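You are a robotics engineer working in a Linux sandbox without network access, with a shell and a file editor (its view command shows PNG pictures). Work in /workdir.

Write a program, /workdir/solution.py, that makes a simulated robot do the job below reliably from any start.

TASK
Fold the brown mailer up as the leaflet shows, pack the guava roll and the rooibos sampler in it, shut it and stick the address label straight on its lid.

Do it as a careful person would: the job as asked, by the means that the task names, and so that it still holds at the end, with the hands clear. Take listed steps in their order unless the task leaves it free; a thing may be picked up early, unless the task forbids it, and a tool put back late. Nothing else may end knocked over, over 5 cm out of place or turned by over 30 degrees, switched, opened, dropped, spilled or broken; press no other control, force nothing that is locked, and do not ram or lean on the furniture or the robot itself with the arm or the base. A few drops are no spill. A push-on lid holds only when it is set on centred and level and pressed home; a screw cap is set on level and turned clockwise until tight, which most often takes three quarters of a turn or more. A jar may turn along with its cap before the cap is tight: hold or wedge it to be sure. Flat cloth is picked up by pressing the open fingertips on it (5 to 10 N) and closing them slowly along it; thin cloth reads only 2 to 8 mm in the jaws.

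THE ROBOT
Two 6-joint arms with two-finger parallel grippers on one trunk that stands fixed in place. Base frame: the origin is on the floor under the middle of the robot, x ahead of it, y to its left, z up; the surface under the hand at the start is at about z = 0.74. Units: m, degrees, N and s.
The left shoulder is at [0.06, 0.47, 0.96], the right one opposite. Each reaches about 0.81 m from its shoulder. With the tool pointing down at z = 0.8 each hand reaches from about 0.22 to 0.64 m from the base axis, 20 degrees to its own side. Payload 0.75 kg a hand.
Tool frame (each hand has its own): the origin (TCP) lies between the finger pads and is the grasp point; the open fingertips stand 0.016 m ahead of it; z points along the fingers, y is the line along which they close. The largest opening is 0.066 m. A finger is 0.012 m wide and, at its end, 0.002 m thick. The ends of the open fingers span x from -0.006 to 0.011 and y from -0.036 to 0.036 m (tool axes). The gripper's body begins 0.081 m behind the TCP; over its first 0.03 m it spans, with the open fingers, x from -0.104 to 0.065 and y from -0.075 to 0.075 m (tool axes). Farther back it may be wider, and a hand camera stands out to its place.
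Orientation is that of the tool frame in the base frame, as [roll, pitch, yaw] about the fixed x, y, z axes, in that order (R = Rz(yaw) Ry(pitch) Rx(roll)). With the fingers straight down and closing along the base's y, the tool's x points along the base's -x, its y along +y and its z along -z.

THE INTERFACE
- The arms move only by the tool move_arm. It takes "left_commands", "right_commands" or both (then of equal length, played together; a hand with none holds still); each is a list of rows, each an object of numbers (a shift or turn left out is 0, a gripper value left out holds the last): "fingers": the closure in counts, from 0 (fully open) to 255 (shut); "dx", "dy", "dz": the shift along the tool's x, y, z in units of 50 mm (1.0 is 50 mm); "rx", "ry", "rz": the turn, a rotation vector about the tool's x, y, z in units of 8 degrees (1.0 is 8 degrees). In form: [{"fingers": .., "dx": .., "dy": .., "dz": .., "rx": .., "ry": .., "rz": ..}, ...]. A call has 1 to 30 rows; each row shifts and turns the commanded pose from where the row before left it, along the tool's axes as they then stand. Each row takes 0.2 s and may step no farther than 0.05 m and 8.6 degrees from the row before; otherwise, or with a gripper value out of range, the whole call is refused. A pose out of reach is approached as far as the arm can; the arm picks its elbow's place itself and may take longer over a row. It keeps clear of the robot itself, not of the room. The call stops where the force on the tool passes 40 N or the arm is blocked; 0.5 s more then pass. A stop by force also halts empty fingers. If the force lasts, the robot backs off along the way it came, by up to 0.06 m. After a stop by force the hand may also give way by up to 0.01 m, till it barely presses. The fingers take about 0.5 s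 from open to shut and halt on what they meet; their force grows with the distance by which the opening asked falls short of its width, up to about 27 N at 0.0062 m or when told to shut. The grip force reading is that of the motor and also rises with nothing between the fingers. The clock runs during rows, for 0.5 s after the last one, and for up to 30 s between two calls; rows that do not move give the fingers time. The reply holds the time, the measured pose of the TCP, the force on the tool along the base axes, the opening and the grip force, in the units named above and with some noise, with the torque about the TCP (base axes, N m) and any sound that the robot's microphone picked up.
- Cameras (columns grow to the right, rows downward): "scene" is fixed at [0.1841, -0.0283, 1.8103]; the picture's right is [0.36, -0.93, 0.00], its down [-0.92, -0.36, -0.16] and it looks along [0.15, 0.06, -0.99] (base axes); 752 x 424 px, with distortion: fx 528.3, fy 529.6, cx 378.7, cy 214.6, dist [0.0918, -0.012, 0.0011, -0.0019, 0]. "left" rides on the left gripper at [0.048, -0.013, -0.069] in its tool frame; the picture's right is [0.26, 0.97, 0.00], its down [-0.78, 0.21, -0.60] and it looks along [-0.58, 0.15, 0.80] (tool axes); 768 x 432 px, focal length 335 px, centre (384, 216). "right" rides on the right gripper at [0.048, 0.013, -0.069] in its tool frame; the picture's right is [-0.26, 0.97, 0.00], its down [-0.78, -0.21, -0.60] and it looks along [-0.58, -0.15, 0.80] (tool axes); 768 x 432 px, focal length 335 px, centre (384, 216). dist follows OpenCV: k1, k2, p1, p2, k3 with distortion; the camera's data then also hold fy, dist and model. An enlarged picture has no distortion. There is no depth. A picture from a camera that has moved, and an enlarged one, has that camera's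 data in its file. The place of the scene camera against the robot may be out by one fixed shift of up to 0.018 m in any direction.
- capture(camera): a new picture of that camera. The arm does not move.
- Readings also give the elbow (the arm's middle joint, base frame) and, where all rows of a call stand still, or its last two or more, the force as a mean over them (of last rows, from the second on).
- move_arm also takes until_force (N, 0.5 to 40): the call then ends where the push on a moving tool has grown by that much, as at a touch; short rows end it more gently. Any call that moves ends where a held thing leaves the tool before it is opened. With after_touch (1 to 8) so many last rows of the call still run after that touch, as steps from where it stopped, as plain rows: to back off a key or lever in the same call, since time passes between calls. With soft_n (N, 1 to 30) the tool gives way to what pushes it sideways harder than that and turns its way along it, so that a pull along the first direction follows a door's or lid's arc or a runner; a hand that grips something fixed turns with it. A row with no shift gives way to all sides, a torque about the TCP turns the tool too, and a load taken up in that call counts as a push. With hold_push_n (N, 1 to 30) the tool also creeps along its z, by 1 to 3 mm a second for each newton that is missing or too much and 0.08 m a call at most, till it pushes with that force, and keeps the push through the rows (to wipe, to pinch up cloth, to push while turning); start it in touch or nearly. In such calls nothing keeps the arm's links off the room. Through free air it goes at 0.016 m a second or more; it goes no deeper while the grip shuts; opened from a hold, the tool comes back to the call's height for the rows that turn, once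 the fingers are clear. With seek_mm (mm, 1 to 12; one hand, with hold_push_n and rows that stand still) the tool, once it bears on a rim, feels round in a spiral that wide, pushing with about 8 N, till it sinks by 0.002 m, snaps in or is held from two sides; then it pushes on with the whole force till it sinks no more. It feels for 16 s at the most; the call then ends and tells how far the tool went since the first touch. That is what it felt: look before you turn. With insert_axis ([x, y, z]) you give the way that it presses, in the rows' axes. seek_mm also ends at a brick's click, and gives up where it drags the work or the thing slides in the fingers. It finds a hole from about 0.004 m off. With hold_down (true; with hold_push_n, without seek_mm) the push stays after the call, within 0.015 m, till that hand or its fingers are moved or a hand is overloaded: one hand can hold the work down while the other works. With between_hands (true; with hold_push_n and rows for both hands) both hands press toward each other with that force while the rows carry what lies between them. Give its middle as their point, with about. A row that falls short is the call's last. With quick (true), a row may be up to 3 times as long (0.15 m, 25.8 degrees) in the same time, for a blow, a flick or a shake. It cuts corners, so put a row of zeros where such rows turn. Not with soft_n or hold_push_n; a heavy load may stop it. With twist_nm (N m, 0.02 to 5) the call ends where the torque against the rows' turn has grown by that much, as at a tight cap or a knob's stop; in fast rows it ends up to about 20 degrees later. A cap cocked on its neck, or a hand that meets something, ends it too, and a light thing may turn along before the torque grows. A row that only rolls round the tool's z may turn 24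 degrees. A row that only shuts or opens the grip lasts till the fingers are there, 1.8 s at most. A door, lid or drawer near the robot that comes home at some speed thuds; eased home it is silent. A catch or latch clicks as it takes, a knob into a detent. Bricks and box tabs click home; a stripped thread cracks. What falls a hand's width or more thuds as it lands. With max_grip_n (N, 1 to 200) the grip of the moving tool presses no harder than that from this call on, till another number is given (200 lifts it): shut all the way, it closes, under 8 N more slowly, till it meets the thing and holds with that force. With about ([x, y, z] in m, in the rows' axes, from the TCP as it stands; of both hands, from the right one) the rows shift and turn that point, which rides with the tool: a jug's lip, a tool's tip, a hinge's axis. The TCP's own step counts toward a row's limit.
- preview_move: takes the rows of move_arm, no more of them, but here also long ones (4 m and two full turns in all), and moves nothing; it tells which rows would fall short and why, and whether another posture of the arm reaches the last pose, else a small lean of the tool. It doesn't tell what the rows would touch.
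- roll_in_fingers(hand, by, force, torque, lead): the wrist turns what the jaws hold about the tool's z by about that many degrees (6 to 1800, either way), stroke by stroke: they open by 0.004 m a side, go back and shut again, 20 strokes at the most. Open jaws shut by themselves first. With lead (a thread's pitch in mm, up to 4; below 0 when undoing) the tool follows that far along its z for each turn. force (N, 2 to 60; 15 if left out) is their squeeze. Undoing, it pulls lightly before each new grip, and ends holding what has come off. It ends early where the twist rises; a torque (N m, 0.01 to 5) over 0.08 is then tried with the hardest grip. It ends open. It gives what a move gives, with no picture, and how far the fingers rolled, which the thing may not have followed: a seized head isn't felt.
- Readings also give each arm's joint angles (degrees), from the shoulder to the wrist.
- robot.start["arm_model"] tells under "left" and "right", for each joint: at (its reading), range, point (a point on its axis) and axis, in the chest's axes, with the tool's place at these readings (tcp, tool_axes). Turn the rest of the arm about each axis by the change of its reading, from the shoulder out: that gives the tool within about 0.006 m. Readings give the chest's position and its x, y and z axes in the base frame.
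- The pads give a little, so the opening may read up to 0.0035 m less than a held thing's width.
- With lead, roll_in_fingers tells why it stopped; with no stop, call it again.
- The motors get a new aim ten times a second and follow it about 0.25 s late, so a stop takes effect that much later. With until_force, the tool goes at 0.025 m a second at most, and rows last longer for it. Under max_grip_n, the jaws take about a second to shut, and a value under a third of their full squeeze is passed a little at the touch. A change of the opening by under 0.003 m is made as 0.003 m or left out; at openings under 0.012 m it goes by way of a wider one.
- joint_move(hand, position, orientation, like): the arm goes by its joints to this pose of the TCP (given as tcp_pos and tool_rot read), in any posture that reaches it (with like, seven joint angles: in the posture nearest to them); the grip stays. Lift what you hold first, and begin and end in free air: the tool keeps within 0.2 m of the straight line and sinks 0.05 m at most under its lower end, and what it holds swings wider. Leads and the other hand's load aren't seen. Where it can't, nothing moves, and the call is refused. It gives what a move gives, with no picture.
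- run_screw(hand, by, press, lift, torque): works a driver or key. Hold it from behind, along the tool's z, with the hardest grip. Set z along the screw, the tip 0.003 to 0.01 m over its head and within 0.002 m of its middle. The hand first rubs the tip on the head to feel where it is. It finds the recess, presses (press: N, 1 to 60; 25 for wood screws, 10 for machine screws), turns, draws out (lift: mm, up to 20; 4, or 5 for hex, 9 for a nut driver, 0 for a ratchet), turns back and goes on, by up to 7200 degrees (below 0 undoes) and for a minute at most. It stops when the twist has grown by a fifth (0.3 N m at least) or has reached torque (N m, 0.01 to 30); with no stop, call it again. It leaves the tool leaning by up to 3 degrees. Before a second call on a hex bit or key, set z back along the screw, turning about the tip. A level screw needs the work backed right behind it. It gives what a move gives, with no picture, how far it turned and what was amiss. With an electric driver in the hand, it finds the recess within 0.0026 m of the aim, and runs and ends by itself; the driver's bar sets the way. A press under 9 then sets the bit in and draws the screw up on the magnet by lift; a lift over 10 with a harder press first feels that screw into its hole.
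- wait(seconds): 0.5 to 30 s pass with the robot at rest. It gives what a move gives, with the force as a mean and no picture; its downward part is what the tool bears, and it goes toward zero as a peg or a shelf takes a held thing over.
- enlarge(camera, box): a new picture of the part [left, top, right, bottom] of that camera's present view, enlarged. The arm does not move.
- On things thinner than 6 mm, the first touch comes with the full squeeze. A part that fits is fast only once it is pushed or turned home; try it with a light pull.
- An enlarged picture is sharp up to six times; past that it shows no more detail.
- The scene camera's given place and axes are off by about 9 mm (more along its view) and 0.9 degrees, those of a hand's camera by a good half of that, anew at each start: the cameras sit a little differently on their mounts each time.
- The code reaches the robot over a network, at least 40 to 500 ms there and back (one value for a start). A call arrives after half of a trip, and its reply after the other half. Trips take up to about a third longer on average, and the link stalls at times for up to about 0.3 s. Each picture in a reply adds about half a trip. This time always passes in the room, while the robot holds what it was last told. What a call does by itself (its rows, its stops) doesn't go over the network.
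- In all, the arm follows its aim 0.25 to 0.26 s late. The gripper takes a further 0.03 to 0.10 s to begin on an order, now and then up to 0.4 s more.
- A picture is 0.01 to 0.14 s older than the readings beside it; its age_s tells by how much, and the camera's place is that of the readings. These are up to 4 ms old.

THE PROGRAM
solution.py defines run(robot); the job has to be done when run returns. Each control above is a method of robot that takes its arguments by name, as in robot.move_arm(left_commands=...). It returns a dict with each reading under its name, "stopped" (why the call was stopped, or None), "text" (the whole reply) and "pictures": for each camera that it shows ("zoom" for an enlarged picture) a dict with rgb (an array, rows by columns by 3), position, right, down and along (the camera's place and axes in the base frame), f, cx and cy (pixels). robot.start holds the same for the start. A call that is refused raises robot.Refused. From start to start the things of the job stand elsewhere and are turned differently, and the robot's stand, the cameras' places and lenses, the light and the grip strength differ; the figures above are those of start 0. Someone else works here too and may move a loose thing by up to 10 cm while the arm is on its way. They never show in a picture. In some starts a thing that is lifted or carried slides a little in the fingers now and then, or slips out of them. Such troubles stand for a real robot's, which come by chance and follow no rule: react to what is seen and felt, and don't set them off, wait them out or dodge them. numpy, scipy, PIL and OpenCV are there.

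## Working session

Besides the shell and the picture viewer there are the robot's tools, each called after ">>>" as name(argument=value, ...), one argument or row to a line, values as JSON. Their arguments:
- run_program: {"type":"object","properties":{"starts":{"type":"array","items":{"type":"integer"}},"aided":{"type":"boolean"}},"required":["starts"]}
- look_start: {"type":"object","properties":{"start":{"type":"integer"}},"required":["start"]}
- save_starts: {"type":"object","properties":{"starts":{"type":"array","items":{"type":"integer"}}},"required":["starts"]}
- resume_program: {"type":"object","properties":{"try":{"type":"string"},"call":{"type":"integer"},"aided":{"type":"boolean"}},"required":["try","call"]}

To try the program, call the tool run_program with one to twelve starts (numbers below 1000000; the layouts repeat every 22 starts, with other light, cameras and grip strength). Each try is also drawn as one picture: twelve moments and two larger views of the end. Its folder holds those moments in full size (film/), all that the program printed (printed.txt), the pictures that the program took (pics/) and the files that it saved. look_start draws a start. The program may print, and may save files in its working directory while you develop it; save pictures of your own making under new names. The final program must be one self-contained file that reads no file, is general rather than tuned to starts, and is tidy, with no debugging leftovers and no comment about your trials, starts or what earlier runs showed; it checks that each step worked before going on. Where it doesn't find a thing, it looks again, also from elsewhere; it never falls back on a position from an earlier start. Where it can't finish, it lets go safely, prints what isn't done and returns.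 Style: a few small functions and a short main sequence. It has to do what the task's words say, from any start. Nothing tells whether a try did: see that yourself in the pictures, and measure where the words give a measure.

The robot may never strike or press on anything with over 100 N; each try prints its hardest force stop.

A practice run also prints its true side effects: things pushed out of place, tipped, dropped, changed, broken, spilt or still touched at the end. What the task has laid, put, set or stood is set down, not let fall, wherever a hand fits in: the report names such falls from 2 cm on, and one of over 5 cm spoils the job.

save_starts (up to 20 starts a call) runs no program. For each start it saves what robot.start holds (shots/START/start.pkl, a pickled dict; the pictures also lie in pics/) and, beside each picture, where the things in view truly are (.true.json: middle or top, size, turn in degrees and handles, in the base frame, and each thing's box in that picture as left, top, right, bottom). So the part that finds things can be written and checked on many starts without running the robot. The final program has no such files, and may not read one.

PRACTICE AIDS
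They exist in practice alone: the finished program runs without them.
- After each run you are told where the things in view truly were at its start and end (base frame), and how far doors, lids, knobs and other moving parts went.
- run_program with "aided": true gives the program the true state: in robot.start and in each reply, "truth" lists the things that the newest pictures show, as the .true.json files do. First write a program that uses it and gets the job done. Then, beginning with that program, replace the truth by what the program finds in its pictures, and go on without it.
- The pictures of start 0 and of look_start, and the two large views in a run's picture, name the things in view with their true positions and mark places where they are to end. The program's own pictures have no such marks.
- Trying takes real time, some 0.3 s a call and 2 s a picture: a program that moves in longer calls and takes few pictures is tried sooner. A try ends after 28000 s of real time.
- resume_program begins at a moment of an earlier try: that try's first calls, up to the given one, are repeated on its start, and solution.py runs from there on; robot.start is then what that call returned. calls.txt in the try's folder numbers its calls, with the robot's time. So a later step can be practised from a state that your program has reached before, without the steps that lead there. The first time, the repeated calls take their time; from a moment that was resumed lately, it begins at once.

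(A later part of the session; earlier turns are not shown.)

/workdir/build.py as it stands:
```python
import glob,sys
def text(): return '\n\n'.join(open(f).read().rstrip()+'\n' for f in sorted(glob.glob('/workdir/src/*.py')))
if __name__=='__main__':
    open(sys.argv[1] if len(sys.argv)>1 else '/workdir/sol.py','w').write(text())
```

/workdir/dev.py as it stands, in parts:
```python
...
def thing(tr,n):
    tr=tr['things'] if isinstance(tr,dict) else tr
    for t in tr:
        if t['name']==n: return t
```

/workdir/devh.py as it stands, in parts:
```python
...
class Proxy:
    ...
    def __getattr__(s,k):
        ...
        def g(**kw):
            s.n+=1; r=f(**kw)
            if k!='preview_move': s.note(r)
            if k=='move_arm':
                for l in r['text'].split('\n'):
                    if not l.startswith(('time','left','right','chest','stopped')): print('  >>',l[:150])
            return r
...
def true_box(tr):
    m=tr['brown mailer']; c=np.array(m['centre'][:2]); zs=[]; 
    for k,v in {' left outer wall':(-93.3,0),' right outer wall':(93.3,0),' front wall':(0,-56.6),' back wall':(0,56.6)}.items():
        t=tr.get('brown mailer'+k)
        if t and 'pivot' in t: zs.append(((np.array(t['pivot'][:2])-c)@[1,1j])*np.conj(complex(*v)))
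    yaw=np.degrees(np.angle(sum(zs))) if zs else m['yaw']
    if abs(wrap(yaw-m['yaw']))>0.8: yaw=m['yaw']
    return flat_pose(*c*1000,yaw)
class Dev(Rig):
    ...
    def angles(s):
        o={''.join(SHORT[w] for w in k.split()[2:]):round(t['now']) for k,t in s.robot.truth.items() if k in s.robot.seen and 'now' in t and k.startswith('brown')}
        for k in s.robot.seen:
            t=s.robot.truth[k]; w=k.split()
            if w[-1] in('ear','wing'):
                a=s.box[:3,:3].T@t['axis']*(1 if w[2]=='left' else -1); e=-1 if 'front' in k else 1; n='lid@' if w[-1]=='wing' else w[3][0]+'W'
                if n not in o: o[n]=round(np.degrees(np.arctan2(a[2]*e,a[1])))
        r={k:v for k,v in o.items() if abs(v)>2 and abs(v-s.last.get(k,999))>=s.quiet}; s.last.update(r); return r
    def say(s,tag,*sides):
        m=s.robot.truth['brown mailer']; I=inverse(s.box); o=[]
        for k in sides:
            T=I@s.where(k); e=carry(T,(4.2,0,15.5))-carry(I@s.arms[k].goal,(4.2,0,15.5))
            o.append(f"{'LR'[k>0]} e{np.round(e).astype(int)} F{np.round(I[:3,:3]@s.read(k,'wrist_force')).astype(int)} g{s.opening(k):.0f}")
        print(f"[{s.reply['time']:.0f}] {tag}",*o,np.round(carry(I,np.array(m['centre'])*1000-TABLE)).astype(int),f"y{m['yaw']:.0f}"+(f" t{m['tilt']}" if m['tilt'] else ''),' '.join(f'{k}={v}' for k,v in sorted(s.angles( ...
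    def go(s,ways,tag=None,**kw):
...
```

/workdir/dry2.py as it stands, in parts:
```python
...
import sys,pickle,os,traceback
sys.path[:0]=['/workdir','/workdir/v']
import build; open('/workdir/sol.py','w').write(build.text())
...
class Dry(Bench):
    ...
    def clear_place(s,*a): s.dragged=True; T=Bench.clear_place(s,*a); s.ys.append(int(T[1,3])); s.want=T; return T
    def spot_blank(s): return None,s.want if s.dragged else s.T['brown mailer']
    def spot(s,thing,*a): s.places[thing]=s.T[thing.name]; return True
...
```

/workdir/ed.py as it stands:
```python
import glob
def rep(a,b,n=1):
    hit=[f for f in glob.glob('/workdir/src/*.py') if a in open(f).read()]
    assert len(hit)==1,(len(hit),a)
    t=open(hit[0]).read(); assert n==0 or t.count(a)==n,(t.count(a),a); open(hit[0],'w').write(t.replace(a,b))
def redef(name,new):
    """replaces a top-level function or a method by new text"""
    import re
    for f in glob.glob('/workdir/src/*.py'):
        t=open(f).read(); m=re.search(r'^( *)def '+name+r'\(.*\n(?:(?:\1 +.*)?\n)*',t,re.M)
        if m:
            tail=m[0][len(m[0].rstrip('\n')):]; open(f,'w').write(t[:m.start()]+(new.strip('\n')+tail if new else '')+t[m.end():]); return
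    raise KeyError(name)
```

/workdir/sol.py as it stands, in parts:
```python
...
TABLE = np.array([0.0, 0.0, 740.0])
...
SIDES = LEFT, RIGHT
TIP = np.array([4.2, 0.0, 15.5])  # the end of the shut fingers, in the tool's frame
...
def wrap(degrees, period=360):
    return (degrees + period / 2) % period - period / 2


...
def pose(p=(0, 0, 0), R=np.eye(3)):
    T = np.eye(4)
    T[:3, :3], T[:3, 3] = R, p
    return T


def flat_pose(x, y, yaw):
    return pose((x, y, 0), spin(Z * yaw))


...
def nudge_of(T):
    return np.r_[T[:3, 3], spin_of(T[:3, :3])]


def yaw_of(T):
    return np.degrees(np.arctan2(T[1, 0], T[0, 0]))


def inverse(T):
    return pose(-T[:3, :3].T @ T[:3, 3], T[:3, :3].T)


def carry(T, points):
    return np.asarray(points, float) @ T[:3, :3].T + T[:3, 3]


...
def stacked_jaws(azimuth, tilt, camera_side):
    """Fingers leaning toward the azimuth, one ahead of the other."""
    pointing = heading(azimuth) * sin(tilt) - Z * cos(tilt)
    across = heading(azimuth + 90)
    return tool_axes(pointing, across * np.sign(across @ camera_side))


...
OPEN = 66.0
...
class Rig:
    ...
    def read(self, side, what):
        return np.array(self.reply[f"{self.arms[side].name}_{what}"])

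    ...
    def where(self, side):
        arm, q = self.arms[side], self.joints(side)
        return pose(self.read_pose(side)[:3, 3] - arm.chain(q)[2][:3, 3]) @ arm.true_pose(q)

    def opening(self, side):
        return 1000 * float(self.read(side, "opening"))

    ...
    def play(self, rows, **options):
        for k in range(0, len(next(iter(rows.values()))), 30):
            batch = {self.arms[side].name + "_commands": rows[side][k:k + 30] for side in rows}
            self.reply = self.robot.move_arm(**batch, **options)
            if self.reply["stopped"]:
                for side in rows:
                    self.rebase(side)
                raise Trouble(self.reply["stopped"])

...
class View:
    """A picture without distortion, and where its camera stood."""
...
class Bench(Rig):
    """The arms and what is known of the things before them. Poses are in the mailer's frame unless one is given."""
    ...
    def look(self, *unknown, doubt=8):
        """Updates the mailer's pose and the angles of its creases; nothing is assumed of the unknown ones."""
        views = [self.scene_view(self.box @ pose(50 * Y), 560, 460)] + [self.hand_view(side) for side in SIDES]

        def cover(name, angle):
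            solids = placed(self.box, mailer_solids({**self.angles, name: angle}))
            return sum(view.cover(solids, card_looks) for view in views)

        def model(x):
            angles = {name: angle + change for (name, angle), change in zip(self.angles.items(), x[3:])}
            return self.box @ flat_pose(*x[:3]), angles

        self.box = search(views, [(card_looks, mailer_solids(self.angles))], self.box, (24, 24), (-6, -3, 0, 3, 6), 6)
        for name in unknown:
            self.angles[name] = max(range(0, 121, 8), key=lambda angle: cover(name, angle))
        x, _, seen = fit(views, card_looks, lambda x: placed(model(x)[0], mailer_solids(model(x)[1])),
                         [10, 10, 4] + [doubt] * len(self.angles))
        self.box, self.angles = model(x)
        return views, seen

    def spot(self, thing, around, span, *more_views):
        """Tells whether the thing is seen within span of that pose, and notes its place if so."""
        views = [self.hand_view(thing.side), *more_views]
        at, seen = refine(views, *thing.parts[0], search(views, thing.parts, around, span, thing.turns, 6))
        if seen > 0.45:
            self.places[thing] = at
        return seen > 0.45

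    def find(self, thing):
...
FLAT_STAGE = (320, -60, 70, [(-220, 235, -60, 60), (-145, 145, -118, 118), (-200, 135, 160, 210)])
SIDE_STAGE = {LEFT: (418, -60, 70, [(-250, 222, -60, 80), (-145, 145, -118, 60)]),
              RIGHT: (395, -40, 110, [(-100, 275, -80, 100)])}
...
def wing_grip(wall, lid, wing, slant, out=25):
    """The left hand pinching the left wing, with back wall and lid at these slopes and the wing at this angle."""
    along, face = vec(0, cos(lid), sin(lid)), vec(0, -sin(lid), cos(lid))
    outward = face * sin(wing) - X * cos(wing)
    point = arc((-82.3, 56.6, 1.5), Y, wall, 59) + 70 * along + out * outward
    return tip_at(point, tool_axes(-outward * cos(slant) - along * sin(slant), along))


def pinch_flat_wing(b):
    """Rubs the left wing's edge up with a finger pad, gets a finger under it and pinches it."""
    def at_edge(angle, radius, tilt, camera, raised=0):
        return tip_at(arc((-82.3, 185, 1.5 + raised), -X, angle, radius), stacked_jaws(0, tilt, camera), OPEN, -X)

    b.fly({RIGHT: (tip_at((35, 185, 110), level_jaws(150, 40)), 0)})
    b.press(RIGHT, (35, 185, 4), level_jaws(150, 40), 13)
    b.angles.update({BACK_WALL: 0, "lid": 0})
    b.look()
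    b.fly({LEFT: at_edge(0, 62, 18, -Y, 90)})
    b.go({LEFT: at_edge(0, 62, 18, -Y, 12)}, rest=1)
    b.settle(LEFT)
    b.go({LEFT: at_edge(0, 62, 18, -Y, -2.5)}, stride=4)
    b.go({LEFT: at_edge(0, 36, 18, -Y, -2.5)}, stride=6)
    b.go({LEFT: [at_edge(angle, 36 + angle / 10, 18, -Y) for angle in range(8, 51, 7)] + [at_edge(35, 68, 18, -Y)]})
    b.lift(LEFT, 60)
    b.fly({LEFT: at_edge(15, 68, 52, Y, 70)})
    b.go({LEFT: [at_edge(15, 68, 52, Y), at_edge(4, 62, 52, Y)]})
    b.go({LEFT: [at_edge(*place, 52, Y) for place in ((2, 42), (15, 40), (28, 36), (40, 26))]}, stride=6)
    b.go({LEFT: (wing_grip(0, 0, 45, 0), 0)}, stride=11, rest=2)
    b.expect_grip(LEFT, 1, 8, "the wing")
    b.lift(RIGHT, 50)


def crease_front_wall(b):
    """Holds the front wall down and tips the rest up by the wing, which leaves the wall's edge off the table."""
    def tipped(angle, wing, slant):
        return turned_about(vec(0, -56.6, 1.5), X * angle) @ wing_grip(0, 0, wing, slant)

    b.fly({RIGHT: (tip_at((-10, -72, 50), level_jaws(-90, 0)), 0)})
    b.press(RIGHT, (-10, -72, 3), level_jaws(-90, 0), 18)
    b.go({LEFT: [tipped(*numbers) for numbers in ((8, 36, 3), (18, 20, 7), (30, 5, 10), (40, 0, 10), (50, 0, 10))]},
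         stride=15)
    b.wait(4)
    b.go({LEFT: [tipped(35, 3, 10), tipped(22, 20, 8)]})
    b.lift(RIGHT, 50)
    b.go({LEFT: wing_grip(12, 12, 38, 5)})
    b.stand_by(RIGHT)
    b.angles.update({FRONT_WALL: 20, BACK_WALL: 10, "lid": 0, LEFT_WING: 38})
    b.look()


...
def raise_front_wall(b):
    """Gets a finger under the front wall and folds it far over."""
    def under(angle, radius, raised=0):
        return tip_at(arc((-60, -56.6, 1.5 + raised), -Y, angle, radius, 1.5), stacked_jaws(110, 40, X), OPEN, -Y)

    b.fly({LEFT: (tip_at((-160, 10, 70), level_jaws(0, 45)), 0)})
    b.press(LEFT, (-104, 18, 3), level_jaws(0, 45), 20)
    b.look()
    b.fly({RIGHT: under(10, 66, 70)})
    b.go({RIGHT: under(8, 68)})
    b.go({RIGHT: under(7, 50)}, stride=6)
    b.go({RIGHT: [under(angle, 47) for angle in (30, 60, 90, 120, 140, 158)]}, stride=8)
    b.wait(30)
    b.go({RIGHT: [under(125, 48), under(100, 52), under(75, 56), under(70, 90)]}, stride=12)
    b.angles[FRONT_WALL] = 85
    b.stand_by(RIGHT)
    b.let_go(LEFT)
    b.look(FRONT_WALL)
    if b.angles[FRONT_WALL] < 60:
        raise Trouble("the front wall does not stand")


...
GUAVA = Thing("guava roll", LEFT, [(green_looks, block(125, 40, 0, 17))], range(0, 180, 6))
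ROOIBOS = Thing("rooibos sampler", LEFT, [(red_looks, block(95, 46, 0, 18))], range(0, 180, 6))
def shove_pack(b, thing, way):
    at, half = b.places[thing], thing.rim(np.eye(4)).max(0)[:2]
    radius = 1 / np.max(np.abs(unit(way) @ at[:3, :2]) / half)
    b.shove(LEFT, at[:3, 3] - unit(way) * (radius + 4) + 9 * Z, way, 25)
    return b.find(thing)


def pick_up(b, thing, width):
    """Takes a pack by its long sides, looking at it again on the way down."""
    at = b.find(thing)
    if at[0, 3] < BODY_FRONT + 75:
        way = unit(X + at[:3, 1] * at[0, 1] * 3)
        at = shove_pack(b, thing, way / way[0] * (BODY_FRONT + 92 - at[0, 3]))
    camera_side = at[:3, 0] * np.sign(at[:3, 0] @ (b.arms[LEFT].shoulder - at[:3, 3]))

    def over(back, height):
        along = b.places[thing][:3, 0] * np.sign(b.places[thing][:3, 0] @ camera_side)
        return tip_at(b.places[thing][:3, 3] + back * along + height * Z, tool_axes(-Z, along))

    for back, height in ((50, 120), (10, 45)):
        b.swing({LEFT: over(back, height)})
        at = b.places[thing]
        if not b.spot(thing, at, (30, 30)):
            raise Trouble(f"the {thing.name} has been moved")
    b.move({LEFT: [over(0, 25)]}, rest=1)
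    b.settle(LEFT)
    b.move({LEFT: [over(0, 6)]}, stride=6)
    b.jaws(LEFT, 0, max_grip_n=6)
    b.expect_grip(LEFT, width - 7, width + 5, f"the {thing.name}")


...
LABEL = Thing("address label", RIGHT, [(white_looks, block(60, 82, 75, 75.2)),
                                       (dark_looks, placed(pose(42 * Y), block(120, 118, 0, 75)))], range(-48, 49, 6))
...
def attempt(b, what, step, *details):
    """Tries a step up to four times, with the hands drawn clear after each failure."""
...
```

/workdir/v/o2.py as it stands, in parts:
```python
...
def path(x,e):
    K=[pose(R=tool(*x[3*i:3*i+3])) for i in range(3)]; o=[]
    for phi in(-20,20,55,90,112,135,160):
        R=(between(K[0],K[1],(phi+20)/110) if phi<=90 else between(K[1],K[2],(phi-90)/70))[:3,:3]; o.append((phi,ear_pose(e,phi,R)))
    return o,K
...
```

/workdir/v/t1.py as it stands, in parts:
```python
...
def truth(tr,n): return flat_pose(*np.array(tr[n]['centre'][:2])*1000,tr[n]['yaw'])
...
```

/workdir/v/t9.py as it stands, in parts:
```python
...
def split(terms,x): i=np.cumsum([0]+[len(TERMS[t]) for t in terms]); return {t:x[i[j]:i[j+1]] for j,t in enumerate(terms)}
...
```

```bash
cd /workdir; python - <<'E'
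from ed import *
rep("stacked_jaws(0, tilt, camera), OPEN, -X)","stacked_jaws(3 + 3 * camera[1], tilt, camera), OPEN, -X)")
rep("wing_grip(0, 0, 45, 0)","wing_grip(0, 0, 45, -4)"); rep("(8, 36, 3)","(8, 36, 0)"); rep("wing_grip(12, 12, 38, 5)","wing_grip(12, 12, 38, 3)")
rep("stacked_jaws(110, 40, X)","stacked_jaws(112, 33, X)"); rep("under(8, 68)","under(8, 66)"); rep("LEFT: (418,","LEFT: (422,")
rep("at[0, 1] * 3)","at[0, 1])"); rep("+ 9 * Z, way, 25)","+ 9 * Z, way, 28)")
E
ls runs/057_start21 runs/057_start21/pics | head -30; df -h /workdir | tail -1; du -sh runs; head -5 runs/057_start21/calls.txt
cat > dev2.py <<'E'
"""live harness for the integrated program: traces against truth (never used for control), checkpoints"""
import sys,pickle,os,traceback,time,types
sys.path.insert(0,'/workdir')
import build
TEXT=build.text(); open('sol.py','w').write(TEXT); sol=types.ModuleType('sol'); sys.modules['sol']=sol; exec(compile(TEXT,'sol.py','exec'),sol.__dict__)
from sol import *
np.set_printoptions(suppress=True,linewidth=200,precision=1)
SHORT={'right':'R','left':'L','front':'f','back':'b','outer':'o','inner':'i','wall':'W','ear':'E','top':'T','lid':'Lid','wing':'G','tuck':'Tuck','flap':''}
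def nm(k): return k if isinstance(k,str) else k[0]+''.join(('L' if x<0 else 'R') if i==0 and k[0]!='wall' else ('f' if x<0 else 'b') for i,x in enumerate(k[1:]))
def I(v): return '('+','.join(f'{x:.0f}' for x in v)+')'
class Proxy:
    def __init__(s,robot): s._r=robot; s.n=0; s.start=robot.start; s.Refused=robot.Refused; s.truth={}; s.note(robot.start); s.extra=''
    def note(s,r):
        s.seen=[t['name'] for t in r.get('truth',[])]
        for t in r.get('truth',[]): s.truth[t['name']]=dict(t,n=s.n)
    def __getattr__(s,k):
        f=getattr(s._r,k)
        def g(**kw):
            s.n+=1; r=f(**kw)
            if k!='preview_move': s.note(r)
            if k=='move_arm': s.extra+=''.join(' >>'+l[:90] for l in r['text'].split('\n') if not l.startswith(('time','left','right','chest','stopped')))+(f" STOP {r['stopped']}" if r['stopped'] else '')
            return r
        return g
def true_box(P):
    tr=P.truth; m=tr['brown mailer']; c=np.array(m['centre'][:2]); zs=[]
    for k,v in {' left outer wall':(-93.3,0),' right outer wall':(93.3,0),' front wall':(0,-56.6),' back wall':(0,56.6)}.items():
        t=tr.get('brown mailer'+k)
        if t and 'pivot' in t and t['n']>=P.n-3: zs.append(((np.array(t['pivot'][:2])-c)@[1,1j])*np.conj(complex(*v)))
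    yaw=np.degrees(np.angle(sum(zs))) if zs else m['yaw']
    return flat_pose(*c*1000,yaw if abs(wrap(yaw-m['yaw']))<.8 else m['yaw'])
def site():
    fs=[f for f in traceback.extract_stack() if f.filename=='sol.py' and f.name not in('go','fly','move','swing','attempt','lift','play','jaws','wait')]
    return '>'.join(f'{f.name[:9]}:{f.lineno}' for f in fs[-1:])
class Dev(Bench):
    def log(s,*a):
        with open('trace.txt','a') as f: print(s.robot.n,*a,file=f)
    def true_angles(s,age=0):
        o={}
        for k,t in s.robot.truth.items():
            if t['n']<s.robot.n-age or 'now' not in t or not k.startswith('brown'): continue
            w=k.split(); o[''.join(SHORT[x] for x in w[2:]).replace('LidG','G')]=round(t['now'])
        return o
    def say(s,sides):
        o=[]; B=inverse(s.box)
        for k in sides: o.append(f"{'LR'[k>0]}{I(carry(B@s.where(k),TIP))}e{I(carry(B@s.where(k),TIP)-carry(B@s.arms[k].goal,TIP))}F{I(B[:3,:3]@s.read(k,'wrist_force'))}g{s.opening(k):.1f}")
        if 'brown mailer' in s.robot.seen:
            m=s.robot.truth['brown mailer']; o.append('B'+I([*carry(B,np.array(m['centre'])*1000-TABLE),wrap(m['yaw']-yaw_of(s.box))])+(f"t{m['tilt']}" if m['tilt'] else ''))
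        a={k:v for k,v in s.true_angles().items() if abs(v-s.last.get(k,0))>=3}; s.last.update(a)
        s.log(site(),*o,*[f'{k}={v}' for k,v in sorted(a.items())],s.robot.extra); s.robot.extra=''
    def play(s,rows,**k):
        try: Bench.play(s,rows,**k)
        finally: s.say(rows)
    def wait(s,t): Bench.wait(s,t); s.say(())
    def keep(s,kind,views,**k):
        os.makedirs('looks',exist_ok=True)
        pickle.dump(dict(kind=kind,site=site(),views=[(cv2.imencode('.jpg',v.rgb[...,::-1].round().astype(np.uint8),[1,97,cv2.IMWRITE_JPEG_SAMPLING_FACTOR,cv2.IMWRITE_JPEG_SAMPLING_FACTOR_444])[1],v.pose,v.focal,v.centre) for v in views],truth=s.robot.truth,n=s.robot.n,hands={k:(s.where(k),s.opening(k)) for k in SIDES},**k),open(f'looks/{s.robot.n:04}.pkl','wb'))
    def hand_view(s,side): v=Bench.hand_view(s,side); s.recent=s.recent[-2:]+[v]; return v
    def scene_view(s,*a): v=Bench.scene_view(s,*a); s.recent=s.recent[-2:]+[v]; return v
    def look(s,*a,**k):
        before=s.box,dict(s.angles); t=time.process_time(); r=None
        try: r=Bench.look(s,*a,**k)
        finally:
            T=true_box(s.robot) if s.robot.truth else before[0]; s.keep('look',s.recent,before=before,after=(s.box,dict(s.angles)),args=a,true=T)
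            s.log(site(),'LOOK',nudge_of(inverse(T)@s.box)[[0,1,5]],r and round(r,2),*[f'{nm(n)}={v:.0f}' for n,v in s.angles.items() if n[0] not in('ear','top')],'|',*[f'{k}={v}' for k,v in sorted(s.true_angles(3).items()) if abs(v)>2])
        return r
    def spot(s,thing,around,span,*more):
        r=Bench.spot(s,thing,around,span,*more); t=s.robot.truth.get(thing.name); s.keep('spot',[s.recent[-1],*more],thing=thing.name,around=around,span=span,at=s.places.get(thing) if r else None)
        s.log(site(),'SPOT',thing.name[:5],r,*([I([*s.places[thing][:2,3],yaw_of(s.places[thing])])] if r else []),*(['true',I([*np.array(t['centre'])*1000-TABLE,t['yaw'],t['tilt']])] if t else [])); return r
    def calibrate(s,shots):
        try: Bench.calibrate(s,shots)
        finally: s.keep('cal',[v for _,v,_ in shots],q=[(k,q) for k,_,q in shots],box=s.box)
        s.log('CAL',*(nudge_of(inverse(true_box(s.robot))@s.box)[[0,1,5]].round(1) if s.robot.truth else []),*[a.joint_errors[0] for a in s.arms.values()],MIS[-1])
MIS=[]; _adjust=sol.adjust
def adjust_(*a): r=_adjust(*a); MIS.append(r[1]); return r
sol.adjust=adjust_
THINGS={t.name:t for t in(GUAVA,ROOIBOS,LABEL)}
def save(b,k):
    d={x:y for x,y in b.__dict__.items() if x not in('robot','reply','recent','scene')}; d['places']={t.name:p for t,p in b.places.items()}
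    pickle.dump((d,b.robot.n,b.robot.truth,b.reply['left_tcp_pos'],(b.scene.pose,b.scene.focal,b.scene.centre)),open(f'ck{k}.pkl','wb'))
def load(robot,path):
    d,n,tr,_,sc=pickle.load(open(path,'rb')); b=Dev.__new__(Dev); b.__dict__.update(d); b.robot=Proxy(robot); b.robot.n=n; b.robot.truth=tr; b.reply=robot.start; b.places={THINGS[k]:p for k,p in b.places.items()}
    b.scene=View.__new__(View); b.scene.pose,b.scene.focal,b.scene.centre=sc; b.scene.rgb=np.zeros((424,752,3)); return b
def runner(last=99,resume=None,only=None):
    def run(robot):
        if resume: b=load(robot,f'/workdir/runs/{resume[0]}/ck{resume[1]}.pkl')
        else: b=Dev(Proxy(robot)); b.last={}
        b.recent=[]; sol.print=lambda *a:(print(b.robot.n,*a),b.log('!!',*a))
        if only: return only(b)
        for k,step in enumerate(sol.STEPS):
            if k<(resume[1] if resume else 0): continue
            save(b,k); b.log(f'## {k} {step[0]} t={b.reply["time"]:.0f} box',I([*b.box[:2,3],yaw_of(b.box)]))
            if k>last: return
            if not attempt(b,*step): print('FAILED',k,step[0]); return
        print('DONE')
    return run
E
python - <<'E'
from ed import *
rep("        return views, seen\n","        return seen\n")
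rep('''        views = [self.scene_view(self.box @ pose(50 * Y), 560, 460)] + [self.hand_view(side) for side in SIDES]''','''        views = [self.hand_view(side) for side in SIDES] + [self.scene_view(self.box @ pose(50 * Y), 560, 460)]''')
E
cat > solution.py <<'E'
import sys; sys.path.insert(0,'/workdir')
from dev2 import *
run=runner()
E
OMP_NUM_THREADS=1 python dry2.py 12 19
```

```text
runs/057_start21:
calls.txt
film
film.png
log.pkl
pics
printed.txt
shots.pkl
solution.py

runs/057_start21/pics:
000_left.json
000_left.png
000_right.json
000_right.png
000_scene.json
000_scene.png
002_zoom.json
002_zoom.png
003_zoom.json
003_zoom.png
006_left.json
006_left.png
008_left.json
008_left.png
011_left.json
011_left.png
014_left.json
014_left.png
016_left.json
/dev/vda        252G  2.1G   80G   3% /
515M	runs
1 4.0 s move_arm
2 4.2 s enlarge
3 4.3 s enlarge
4 7.8 s move_arm
5 8.0 s capture

raise_back_wall:943>pinch_flat_wing:914 L.q5=5@12
raise_back_wall:943>pinch_flat_wing:915 L.rail/guava=10@12
raise_back_wall:943>pinch_flat_wing:916 L.rail/guava=7@12
raise_back_wall:943>pinch_flat_wing:917 L.q5=6@12
raise_back_wall:948 L.rail/plate=11@19x2
raise_front_wall:975 R.rail/plate=13@12x2
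raise_front_wall:977 hands=9@12x2
raise_front_wall:979 hands=8@12x2
fold_side:1108>fold_ears:1042 L.cam/guava=4@12
shove_pack:1131>shove:843 L/far=12@12
shove_pack:1131>shove:844 L/far=12@12 L.f/plate=-1@19
shove_pack:1131>shove:846 L/far=12@12 L.f/plate=-1@19 L.rail/plate=13@19 L.cam/plate=3@19
shove_pack:1131>shove:847 L/far=12@12
pack:1174 L.f/wallf=4@19x2
fold_lid_edges:1234 R.d405/feeder=10@19
shut_lid:1253 R.sing=12@12x2
stick_label:1303>peel_label:1288 R.f/feeder=7@12x2
stick_label:1310 R.rail/plate=10@19x2
stick_label:1311 R.rail/plate=11@19x2
stick_label:1312>stand_by:720 hands=18@12x2
```

```bash
cd /workdir; python - <<'E'
from ed import *
rep("arc((-60, -56.6","arc((-52, -56.6")
E
```

```text
(no output)
```

>>> run_program(
  starts=[21,2,12],
  aided=true,
)

```text
start 21: the program crashed; ended at 9 s after 4 calls; force stops 0; side effects: none; picture: runs/058_start21/film.png
truly, at the start (base frame, m): brown mailer middle [0.325, -0.013, 0.741], turned -91.0 degrees; guava roll middle [0.374, 0.287, 0.748], turned 177.0 degrees; brown mailer inside top [0.329, -0.013, 0.743], turned -91.0 degrees; rooibos sampler middle [0.407, 0.42, 0.749], turned 110.0 degrees; address label middle [0.282, -0.319, 0.815], turned -119.0 degrees; brown mailer right outer wall middle [0.322, -0.136, 0.741], turned to -0.0 degrees (shut 90.0, open 0.0); brown mailer back wall middle [0.411, -0.015, 0.741], turned to -0.0 degrees (shut 90.0, open 0.0); brown mailer right back ear middle [0.407, -0.13, 0.741], turned to 0.0 degrees (shut 90.0, open 0.0); brown mailer right wall top middle [0.322, -0.169, 0.741], turned to 0.0 degrees (shut 90.0, open 0.0); brown mailer front wall middle [0.239, -0.011, 0.741], turned to 0.0 degrees (shut 90.0, open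 0.0); brown mailer right front ear middle [0.238, -0.126, 0.741], turned to -0.0 degrees (shut 90.0, open 0.0); brown mailer right inner wall middle [0.321, -0.201, 0.741], turned to 0.0 degrees (shut 90.0, open 0.0); brown mailer right lid wing middle [0.494, -0.12, 0.741], turned to 0.0 degrees (shut 90.0, open 0.0); brown mailer lid middle [0.496, -0.017, 0.741], turned to -0.0 degrees (shut 90.0, open 0.0); brown mailer left outer wall middle [0.328, 0.11, 0.741], turned to -0.0 degrees (shut 90.0, open 0.0); brown mailer left back ear middle [0.412, 0.1, 0.741], turned to 0.0 degrees (shut 90.0, open 0.0)
truly, at the end (base frame, m): brown mailer middle [0.325, -0.013, 0.741], turned -91.0 degrees; guava roll middle [0.374, 0.287, 0.748], turned 177.0 degrees; brown mailer inside top [0.329, -0.013, 0.743], turned -91.0 degrees; rooibos sampler middle [0.407, 0.42, 0.749], turned 110.0 degrees; address label middle [0.282, -0.319, 0.815], turned -119.0 degrees; brown mailer left wall top middle [0.329, 0.143, 0.741], turned to 0.0 degrees (shut 90.0, open 0.0); brown mailer left outer wall middle [0.328, 0.11, 0.741], turned to -0.0 degrees (shut 90.0, open 0.0); brown mailer left back ear middle [0.412, 0.1, 0.741], turned to 0.0 degrees (shut 90.0, open 0.0); brown mailer left inner wall middle [0.329, 0.175, 0.741], turned to 0.0 degrees (shut 90.0, open 0.0); brown mailer left front ear middle [0.243, 0.104, 0.741], turned to -0.0 degrees (shut 90.0, open 0.0); brown mailer left lid wing middle [0.499, 0.087, 0.741], turned to 0.0 degrees (shut 90.0, open 0.0); brown mailer back wall middle [0.411, -0.015, 0.741], turned to -0.0 degrees (shut 90.0, open 0.0); brown mailer lid middle [0.496, -0.017, 0.741], turned to -0.0 degrees (shut 90.0, open 0.0); brown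 mailer front wall middle [0.239, -0.011, 0.741], turned to 0.0 degrees (shut 90.0, open 0.0); label feeder middle [0.319, -0.34, 0.777], turned -119.0 degrees; brown mailer tuck flap middle [0.576, -0.019, 0.741], turned to -0.0 degrees (shut 90.0, open 0.0)
truly, parts that move: brown mailer right outer wall turns from 90 (shut) to 0 (open) degrees: -0 at the start, -0 to -0 on the way, -0 at the end; brown mailer back wall turns from 90 (shut) to 0 (open) degrees: -0 at the start, -0 to -0 on the way, -0 at the end; brown mailer right back ear turns from 90 (shut) to 0 (open) degrees: 0 at the start, 0 to 0 on the way, 0 at the end; brown mailer right wall top turns from 90 (shut) to 0 (open) degrees: 0 at the start, 0 to 0 on the way, 0 at the end; brown mailer front wall turns from 90 (shut) to 0 (open) degrees: 0 at the start, 0 to 0 on the way, 0 at the end; brown mailer right front ear turns from 90 (shut) to 0 (open) degrees: -0 at the start, -0 to -0 on the way, -0 at the end; brown mailer right inner wall turns from 90 (shut) to 0 (open) degrees: 0 at the start, 0 to 0 on the way, 0 at the end; brown mailer right lid wing turns from 90 (shut) to 0 (open) degrees: 0 at the start, 0 to 0 on the way, 0 at the end
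Traceback (most recent call last):
  File "/workdir/dev2.py", line 93, in run
    if not attempt(b,*step): print('FAILED',k,step[0]); return
           ~~~~~~~^^^^^^^^^
  File "sol.py", line 1354, in attempt
    step(b, *details)
    ~~~~^^^^^^^^^^^^^
  File "sol.py", line 765, in survey
    shots.append((side, self.hand_view(side), self.arms[side].solve(self.read_pose(side))))
                        ~~~~~~~~~~~~~~^^^^^^
  File "/workdir/dev2.py", line 57, in hand_view
    def hand_view(s,side): v=Bench.hand_view(s,side); s.recent=s.recent[-2:]+[v]; return v
                             ~~~~~~~~~~~~~~~^^^^^^^^
  File "sol.py", line 736, in hand_view
    view.pose = self.where(side) @ arm.mount
                ~~~~~~~~~~^^^^^^
  File "sol.py", line 272, in where
    arm, q = self.arms[side], self.joints(side)
                              ~~~~~~~~~~~^^^^^^
  File "sol.py", line 269, in joints
    return self.read(side, "joint angles")[[0, 1, 3, 4, 5, 6]]
           ~~~~~~~~~^^^^^^^^^^^^^^^^^^^^^^
  File "sol.py", line 262, in read
    return np.array(self.reply[f"{self.arms[side].name}_{what}"])
                    ~~~~~~~~~~^^^^^^^^^^^^^^^^^^^^^^^^^^^^^^^^^^
KeyError: 'left_joint angles'

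start 2: the program crashed; ended at 8 s after 4 calls; force stops 0; side effects: none; picture: runs/058_start2/film.png
truly, at the start (base frame, m): brown mailer middle [0.355, -0.009, 0.741], turned -117.0 degrees; guava roll middle [0.417, 0.327, 0.748], turned 60.0 degrees; brown mailer inside top [0.359, -0.011, 0.743], turned -117.0 degrees; rooibos sampler middle [0.297, 0.241, 0.749], turned -104.0 degrees; address label middle [0.305, -0.417, 0.815], turned -74.0 degrees; brown mailer left front ear middle [0.333, 0.132, 0.741], turned to -0.0 degrees (shut 90.0, open 0.0); brown mailer left inner wall middle [0.442, 0.158, 0.741], turned to 0.0 degrees (shut 90.0, open 0.0); brown mailer left wall top middle [0.427, 0.129, 0.741], turned to 0.0 degrees (shut 90.0, open 0.0); brown mailer right outer wall middle [0.299, -0.119, 0.741], turned to -0.0 degrees (shut 90.0, open 0.0); brown mailer left outer wall middle [0.412, 0.1, 0.741], turned to -0.0 degrees (shut 90.0, open 0.0); brown mailer right back ear middle [0.378, -0.15, 0.741], turned to 0.0 degrees (shut 90.0, open 0.0); brown mailer right wall top middle [0.284, -0.148, 0.741], turned to 0.0 degrees (shut 90.0, open 0.0); brown mailer right inner wall middle [0.269, -0.177, 0.741], turned to 0.0 degrees (shut 90.0, open 0.0); brown mailer back wall middle [0.432, -0.049, 0.741], turned to -0.0 degrees (shut 90.0, open 0.0); brown mailer right front ear middle [0.227, -0.072, 0.741], turned to -0.0 degrees (shut 90.0, open 0.0); brown mailer right lid wing middle [0.46, -0.18, 0.741], turned to 0.0 degrees (shut 90.0, open 0.0)
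truly, at the end (base frame, m): brown mailer middle [0.355, -0.009, 0.741], turned -117.0 degrees; guava roll middle [0.417, 0.327, 0.748], turned 60.0 degrees; brown mailer inside top [0.359, -0.011, 0.743], turned -117.0 degrees; rooibos sampler middle [0.297, 0.241, 0.749], turned -104.0 degrees; address label middle [0.305, -0.417, 0.815], turned -74.0 degrees; brown mailer left front ear middle [0.333, 0.132, 0.741], turned to -0.0 degrees (shut 90.0, open 0.0); brown mailer left wall top middle [0.427, 0.129, 0.741], turned to 0.0 degrees (shut 90.0, open 0.0); brown mailer left outer wall middle [0.412, 0.1, 0.741], turned to -0.0 degrees (shut 90.0, open 0.0); brown mailer left inner wall middle [0.442, 0.158, 0.741], turned to 0.0 degrees (shut 90.0, open 0.0); brown mailer left back ear middle [0.483, 0.054, 0.741], turned to 0.0 degrees (shut 90.0, open 0.0); brown mailer front wall middle [0.279, 0.03, 0.741], turned to 0.0 degrees (shut 90.0, open 0.0); label feeder middle [0.345, -0.405, 0.777], turned -74.0 degrees; brown mailer back wall middle [0.432, -0.049, 0.741], turned to -0.0 degrees (shut 90.0, open 0.0); brown mailer left lid wing middle [0.555, 0.004, 0.741], turned to 0.0 degrees (shut 90.0, open 0.0); brown mailer right front ear middle [0.227, -0.072, 0.741], turned to -0.0 degrees (shut 90.0, open 0.0); brown mailer lid middle [0.507, -0.088, 0.741], turned to -0.0 degrees (shut 90.0, open 0.0)
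truly, parts that move: brown mailer left front ear turns from 90 (shut) to 0 (open) degrees: -0 at the start, -0 to -0 on the way, -0 at the end; brown mailer left inner wall turns from 90 (shut) to 0 (open) degrees: 0 at the start, 0 to 0 on the way, 0 at the end; brown mailer left wall top turns from 90 (shut) to 0 (open) degrees: 0 at the start, 0 to 0 on the way, 0 at the end; brown mailer right outer wall turns from 90 (shut) to 0 (open) degrees: -0 at the start, -0 to -0 on the way, -0 at the end; brown mailer left outer wall turns from 90 (shut) to 0 (open) degrees: -0 at the start, -0 to -0 on the way, -0 at the end; brown mailer right back ear turns from 90 (shut) to 0 (open) degrees: 0 at the start, 0 to 0 on the way, 0 at the end; brown mailer right wall top turns from 90 (shut) to 0 (open) degrees: 0 at the start, 0 to 0 on the way, 0 at the end; brown mailer right inner wall turns from 90 (shut) to 0 (open) degrees: 0 at the start, 0 to 0 on the way, 0 at the end
Traceback (most recent call last):
  File "/workdir/dev2.py", line 93, in run
    if not attempt(b,*step): print('FAILED',k,step[0]); return
           ~~~~~~~^^^^^^^^^
  File "sol.py", line 1354, in attempt
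    step(b, *details)
    ~~~~^^^^^^^^^^^^^
  File "sol.py", line 765, in survey
    shots.append((side, self.hand_view(side), self.arms[side].solve(self.read_pose(side))))
                        ~~~~~~~~~~~~~~^^^^^^
  File "/workdir/dev2.py", line 57, in hand_view
    def hand_view(s,side): v=Bench.hand_view(s,side); s.recent=s.recent[-2:]+[v]; return v
                             ~~~~~~~~~~~~~~~^^^^^^^^
  File "sol.py", line 736, in hand_view
    view.pose = self.where(side) @ arm.mount
                ~~~~~~~~~~^^^^^^
  File "sol.py", line 272, in where
    arm, q = self.arms[side], self.joints(side)
                              ~~~~~~~~~~~^^^^^^
  File "sol.py", line 269, in joints
    return self.read(side, "joint angles")[[0, 1, 3, 4, 5, 6]]
           ~~~~~~~~~^^^^^^^^^^^^^^^^^^^^^^
  File "sol.py", line 262, in read
    return np.array(self.reply[f"{self.arms[side].name}_{what}"])
                    ~~~~~~~~~~^^^^^^^^^^^^^^^^^^^^^^^^^^^^^^^^^^
KeyError: 'left_joint angles'

start 12: the program crashed; ended at 9 s after 4 calls; force stops 0; side effects: none; picture: runs/058_start12/film.png
truly, at the start (base frame, m): brown mailer middle [0.319, -0.14, 0.741], turned -121.0 degrees; guava roll middle [0.534, 0.146, 0.748], turned -96.0 degrees; brown mailer inside top [0.323, -0.142, 0.743], turned -121.0 degrees; rooibos sampler middle [0.353, 0.22, 0.749], turned -41.0 degrees; address label middle [0.295, -0.448, 0.815], turned -99.0 degrees; brown mailer right lid wing middle [0.414, -0.317, 0.741], turned to 0.0 degrees (shut 90.0, open 0.0); label feeder middle [0.336, -0.454, 0.777], turned -99.0 degrees; brown mailer right back ear middle [0.334, -0.282, 0.741], turned to 0.0 degrees (shut 90.0, open 0.0); brown mailer lid middle [0.466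, -0.227, 0.741], turned to -0.0 degrees (shut 90.0, open 0.0); brown mailer left front ear middle [0.305, 0.001, 0.741], turned to -0.0 degrees (shut 90.0, open 0.0); brown mailer left inner wall middle [0.415, 0.022, 0.741], turned to 0.0 degrees (shut 90.0, open 0.0); brown mailer tuck flap middle [0.535, -0.268, 0.741], turned to -0.0 degrees (shut 90.0, open 0.0); brown mailer left wall top middle [0.398, -0.006, 0.741], turned to 0.0 degrees (shut 90.0, open 0.0); brown mailer back wall middle [0.393, -0.184, 0.741], turned to -0.0 degrees (shut 90.0, open 0.0); brown mailer left outer wall middle [0.382, -0.035, 0.741], turned to -0.0 degrees (shut 90.0, open 0.0); brown mailer right outer wall middle [0.257, -0.246, 0.741], turned to -0.0 degrees (shut 90.0, open 0.0)
truly, at the end (base frame, m): brown mailer middle [0.319, -0.14, 0.741], turned -121.0 degrees; guava roll middle [0.534, 0.146, 0.748], turned -96.0 degrees; brown mailer inside top [0.323, -0.142, 0.743], turned -121.0 degrees; rooibos sampler middle [0.353, 0.22, 0.749], turned -41.0 degrees; address label middle [0.295, -0.448, 0.815], turned -99.0 degrees; brown mailer left inner wall middle [0.415, 0.022, 0.741], turned to 0.0 degrees (shut 90.0, open 0.0); brown mailer left wall top middle [0.398, -0.006, 0.741], turned to 0.0 degrees (shut 90.0, open 0.0); brown mailer left front ear middle [0.305, 0.001, 0.741], turned to -0.0 degrees (shut 90.0, open 0.0); brown mailer left outer wall middle [0.382, -0.035, 0.741], turned to -0.0 degrees (shut 90.0, open 0.0); label feeder middle [0.336, -0.454, 0.777], turned -99.0 degrees; brown mailer left back ear middle [0.45, -0.085, 0.741], turned to 0.0 degrees (shut 90.0, open 0.0); brown mailer front wall middle [0.245, -0.097, 0.741], turned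 to 0.0 degrees (shut 90.0, open 0.0); brown mailer left lid wing middle [0.519, -0.138, 0.741], turned to 0.0 degrees (shut 90.0, open 0.0); brown mailer back wall middle [0.393, -0.184, 0.741], turned to -0.0 degrees (shut 90.0, open 0.0); brown mailer right inner wall middle [0.223, -0.302, 0.741], turned to 0.0 degrees (shut 90.0, open 0.0); brown mailer right back ear middle [0.334, -0.282, 0.741], turned to 0.0 degrees (shut 90.0, open 0.0)
truly, parts that move: brown mailer right lid wing turns from 90 (shut) to 0 (open) degrees: 0 at the start, 0 to 0 on the way, 0 at the end; brown mailer right back ear turns from 90 (shut) to 0 (open) degrees: 0 at the start, 0 to 0 on the way, 0 at the end; brown mailer lid turns from 90 (shut) to 0 (open) degrees: -0 at the start, -0 to -0 on the way, -0 at the end; brown mailer left front ear turns from 90 (shut) to 0 (open) degrees: -0 at the start, -0 to -0 on the way, -0 at the end; brown mailer left inner wall turns from 90 (shut) to 0 (open) degrees: 0 at the start, 0 to 0 on the way, 0 at the end; brown mailer tuck flap turns from 90 (shut) to 0 (open) degrees: -0 at the start, -0 to -0 on the way, -0 at the end; brown mailer left wall top turns from 90 (shut) to 0 (open) degrees: 0 at the start, 0 to 0 on the way, 0 at the end; brown mailer back wall turns from 90 (shut) to 0 (open) degrees: -0 at the start, -0 to -0 on the way, -0 at the end
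Traceback (most recent call last):
  File "/workdir/dev2.py", line 93, in run
    if not attempt(b,*step): print('FAILED',k,step[0]); return
           ~~~~~~~^^^^^^^^^
  File "sol.py", line 1354, in attempt
    step(b, *details)
    ~~~~^^^^^^^^^^^^^
  File "sol.py", line 765, in survey
    shots.append((side, self.hand_view(side), self.arms[side].solve(self.read_pose(side))))
                        ~~~~~~~~~~~~~~^^^^^^
  File "/workdir/dev2.py", line 57, in hand_view
    def hand_view(s,side): v=Bench.hand_view(s,side); s.recent=s.recent[-2:]+[v]; return v
                             ~~~~~~~~~~~~~~~^^^^^^^^
  File "sol.py", line 736, in hand_view
    view.pose = self.where(side) @ arm.mount
                ~~~~~~~~~~^^^^^^
  File "sol.py", line 272, in where
    arm, q = self.arms[side], self.joints(side)
                              ~~~~~~~~~~~^^^^^^
  File "sol.py", line 269, in joints
    return self.read(side, "joint angles")[[0, 1, 3, 4, 5, 6]]
           ~~~~~~~~~^^^^^^^^^^^^^^^^^^^^^^
  File "sol.py", line 262, in read
    return np.array(self.reply[f"{self.arms[side].name}_{what}"])
                    ~~~~~~~~~~^^^^^^^^^^^^^^^^^^^^^^^^^^^^^^^^^^
KeyError: 'left_joint angles'
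```

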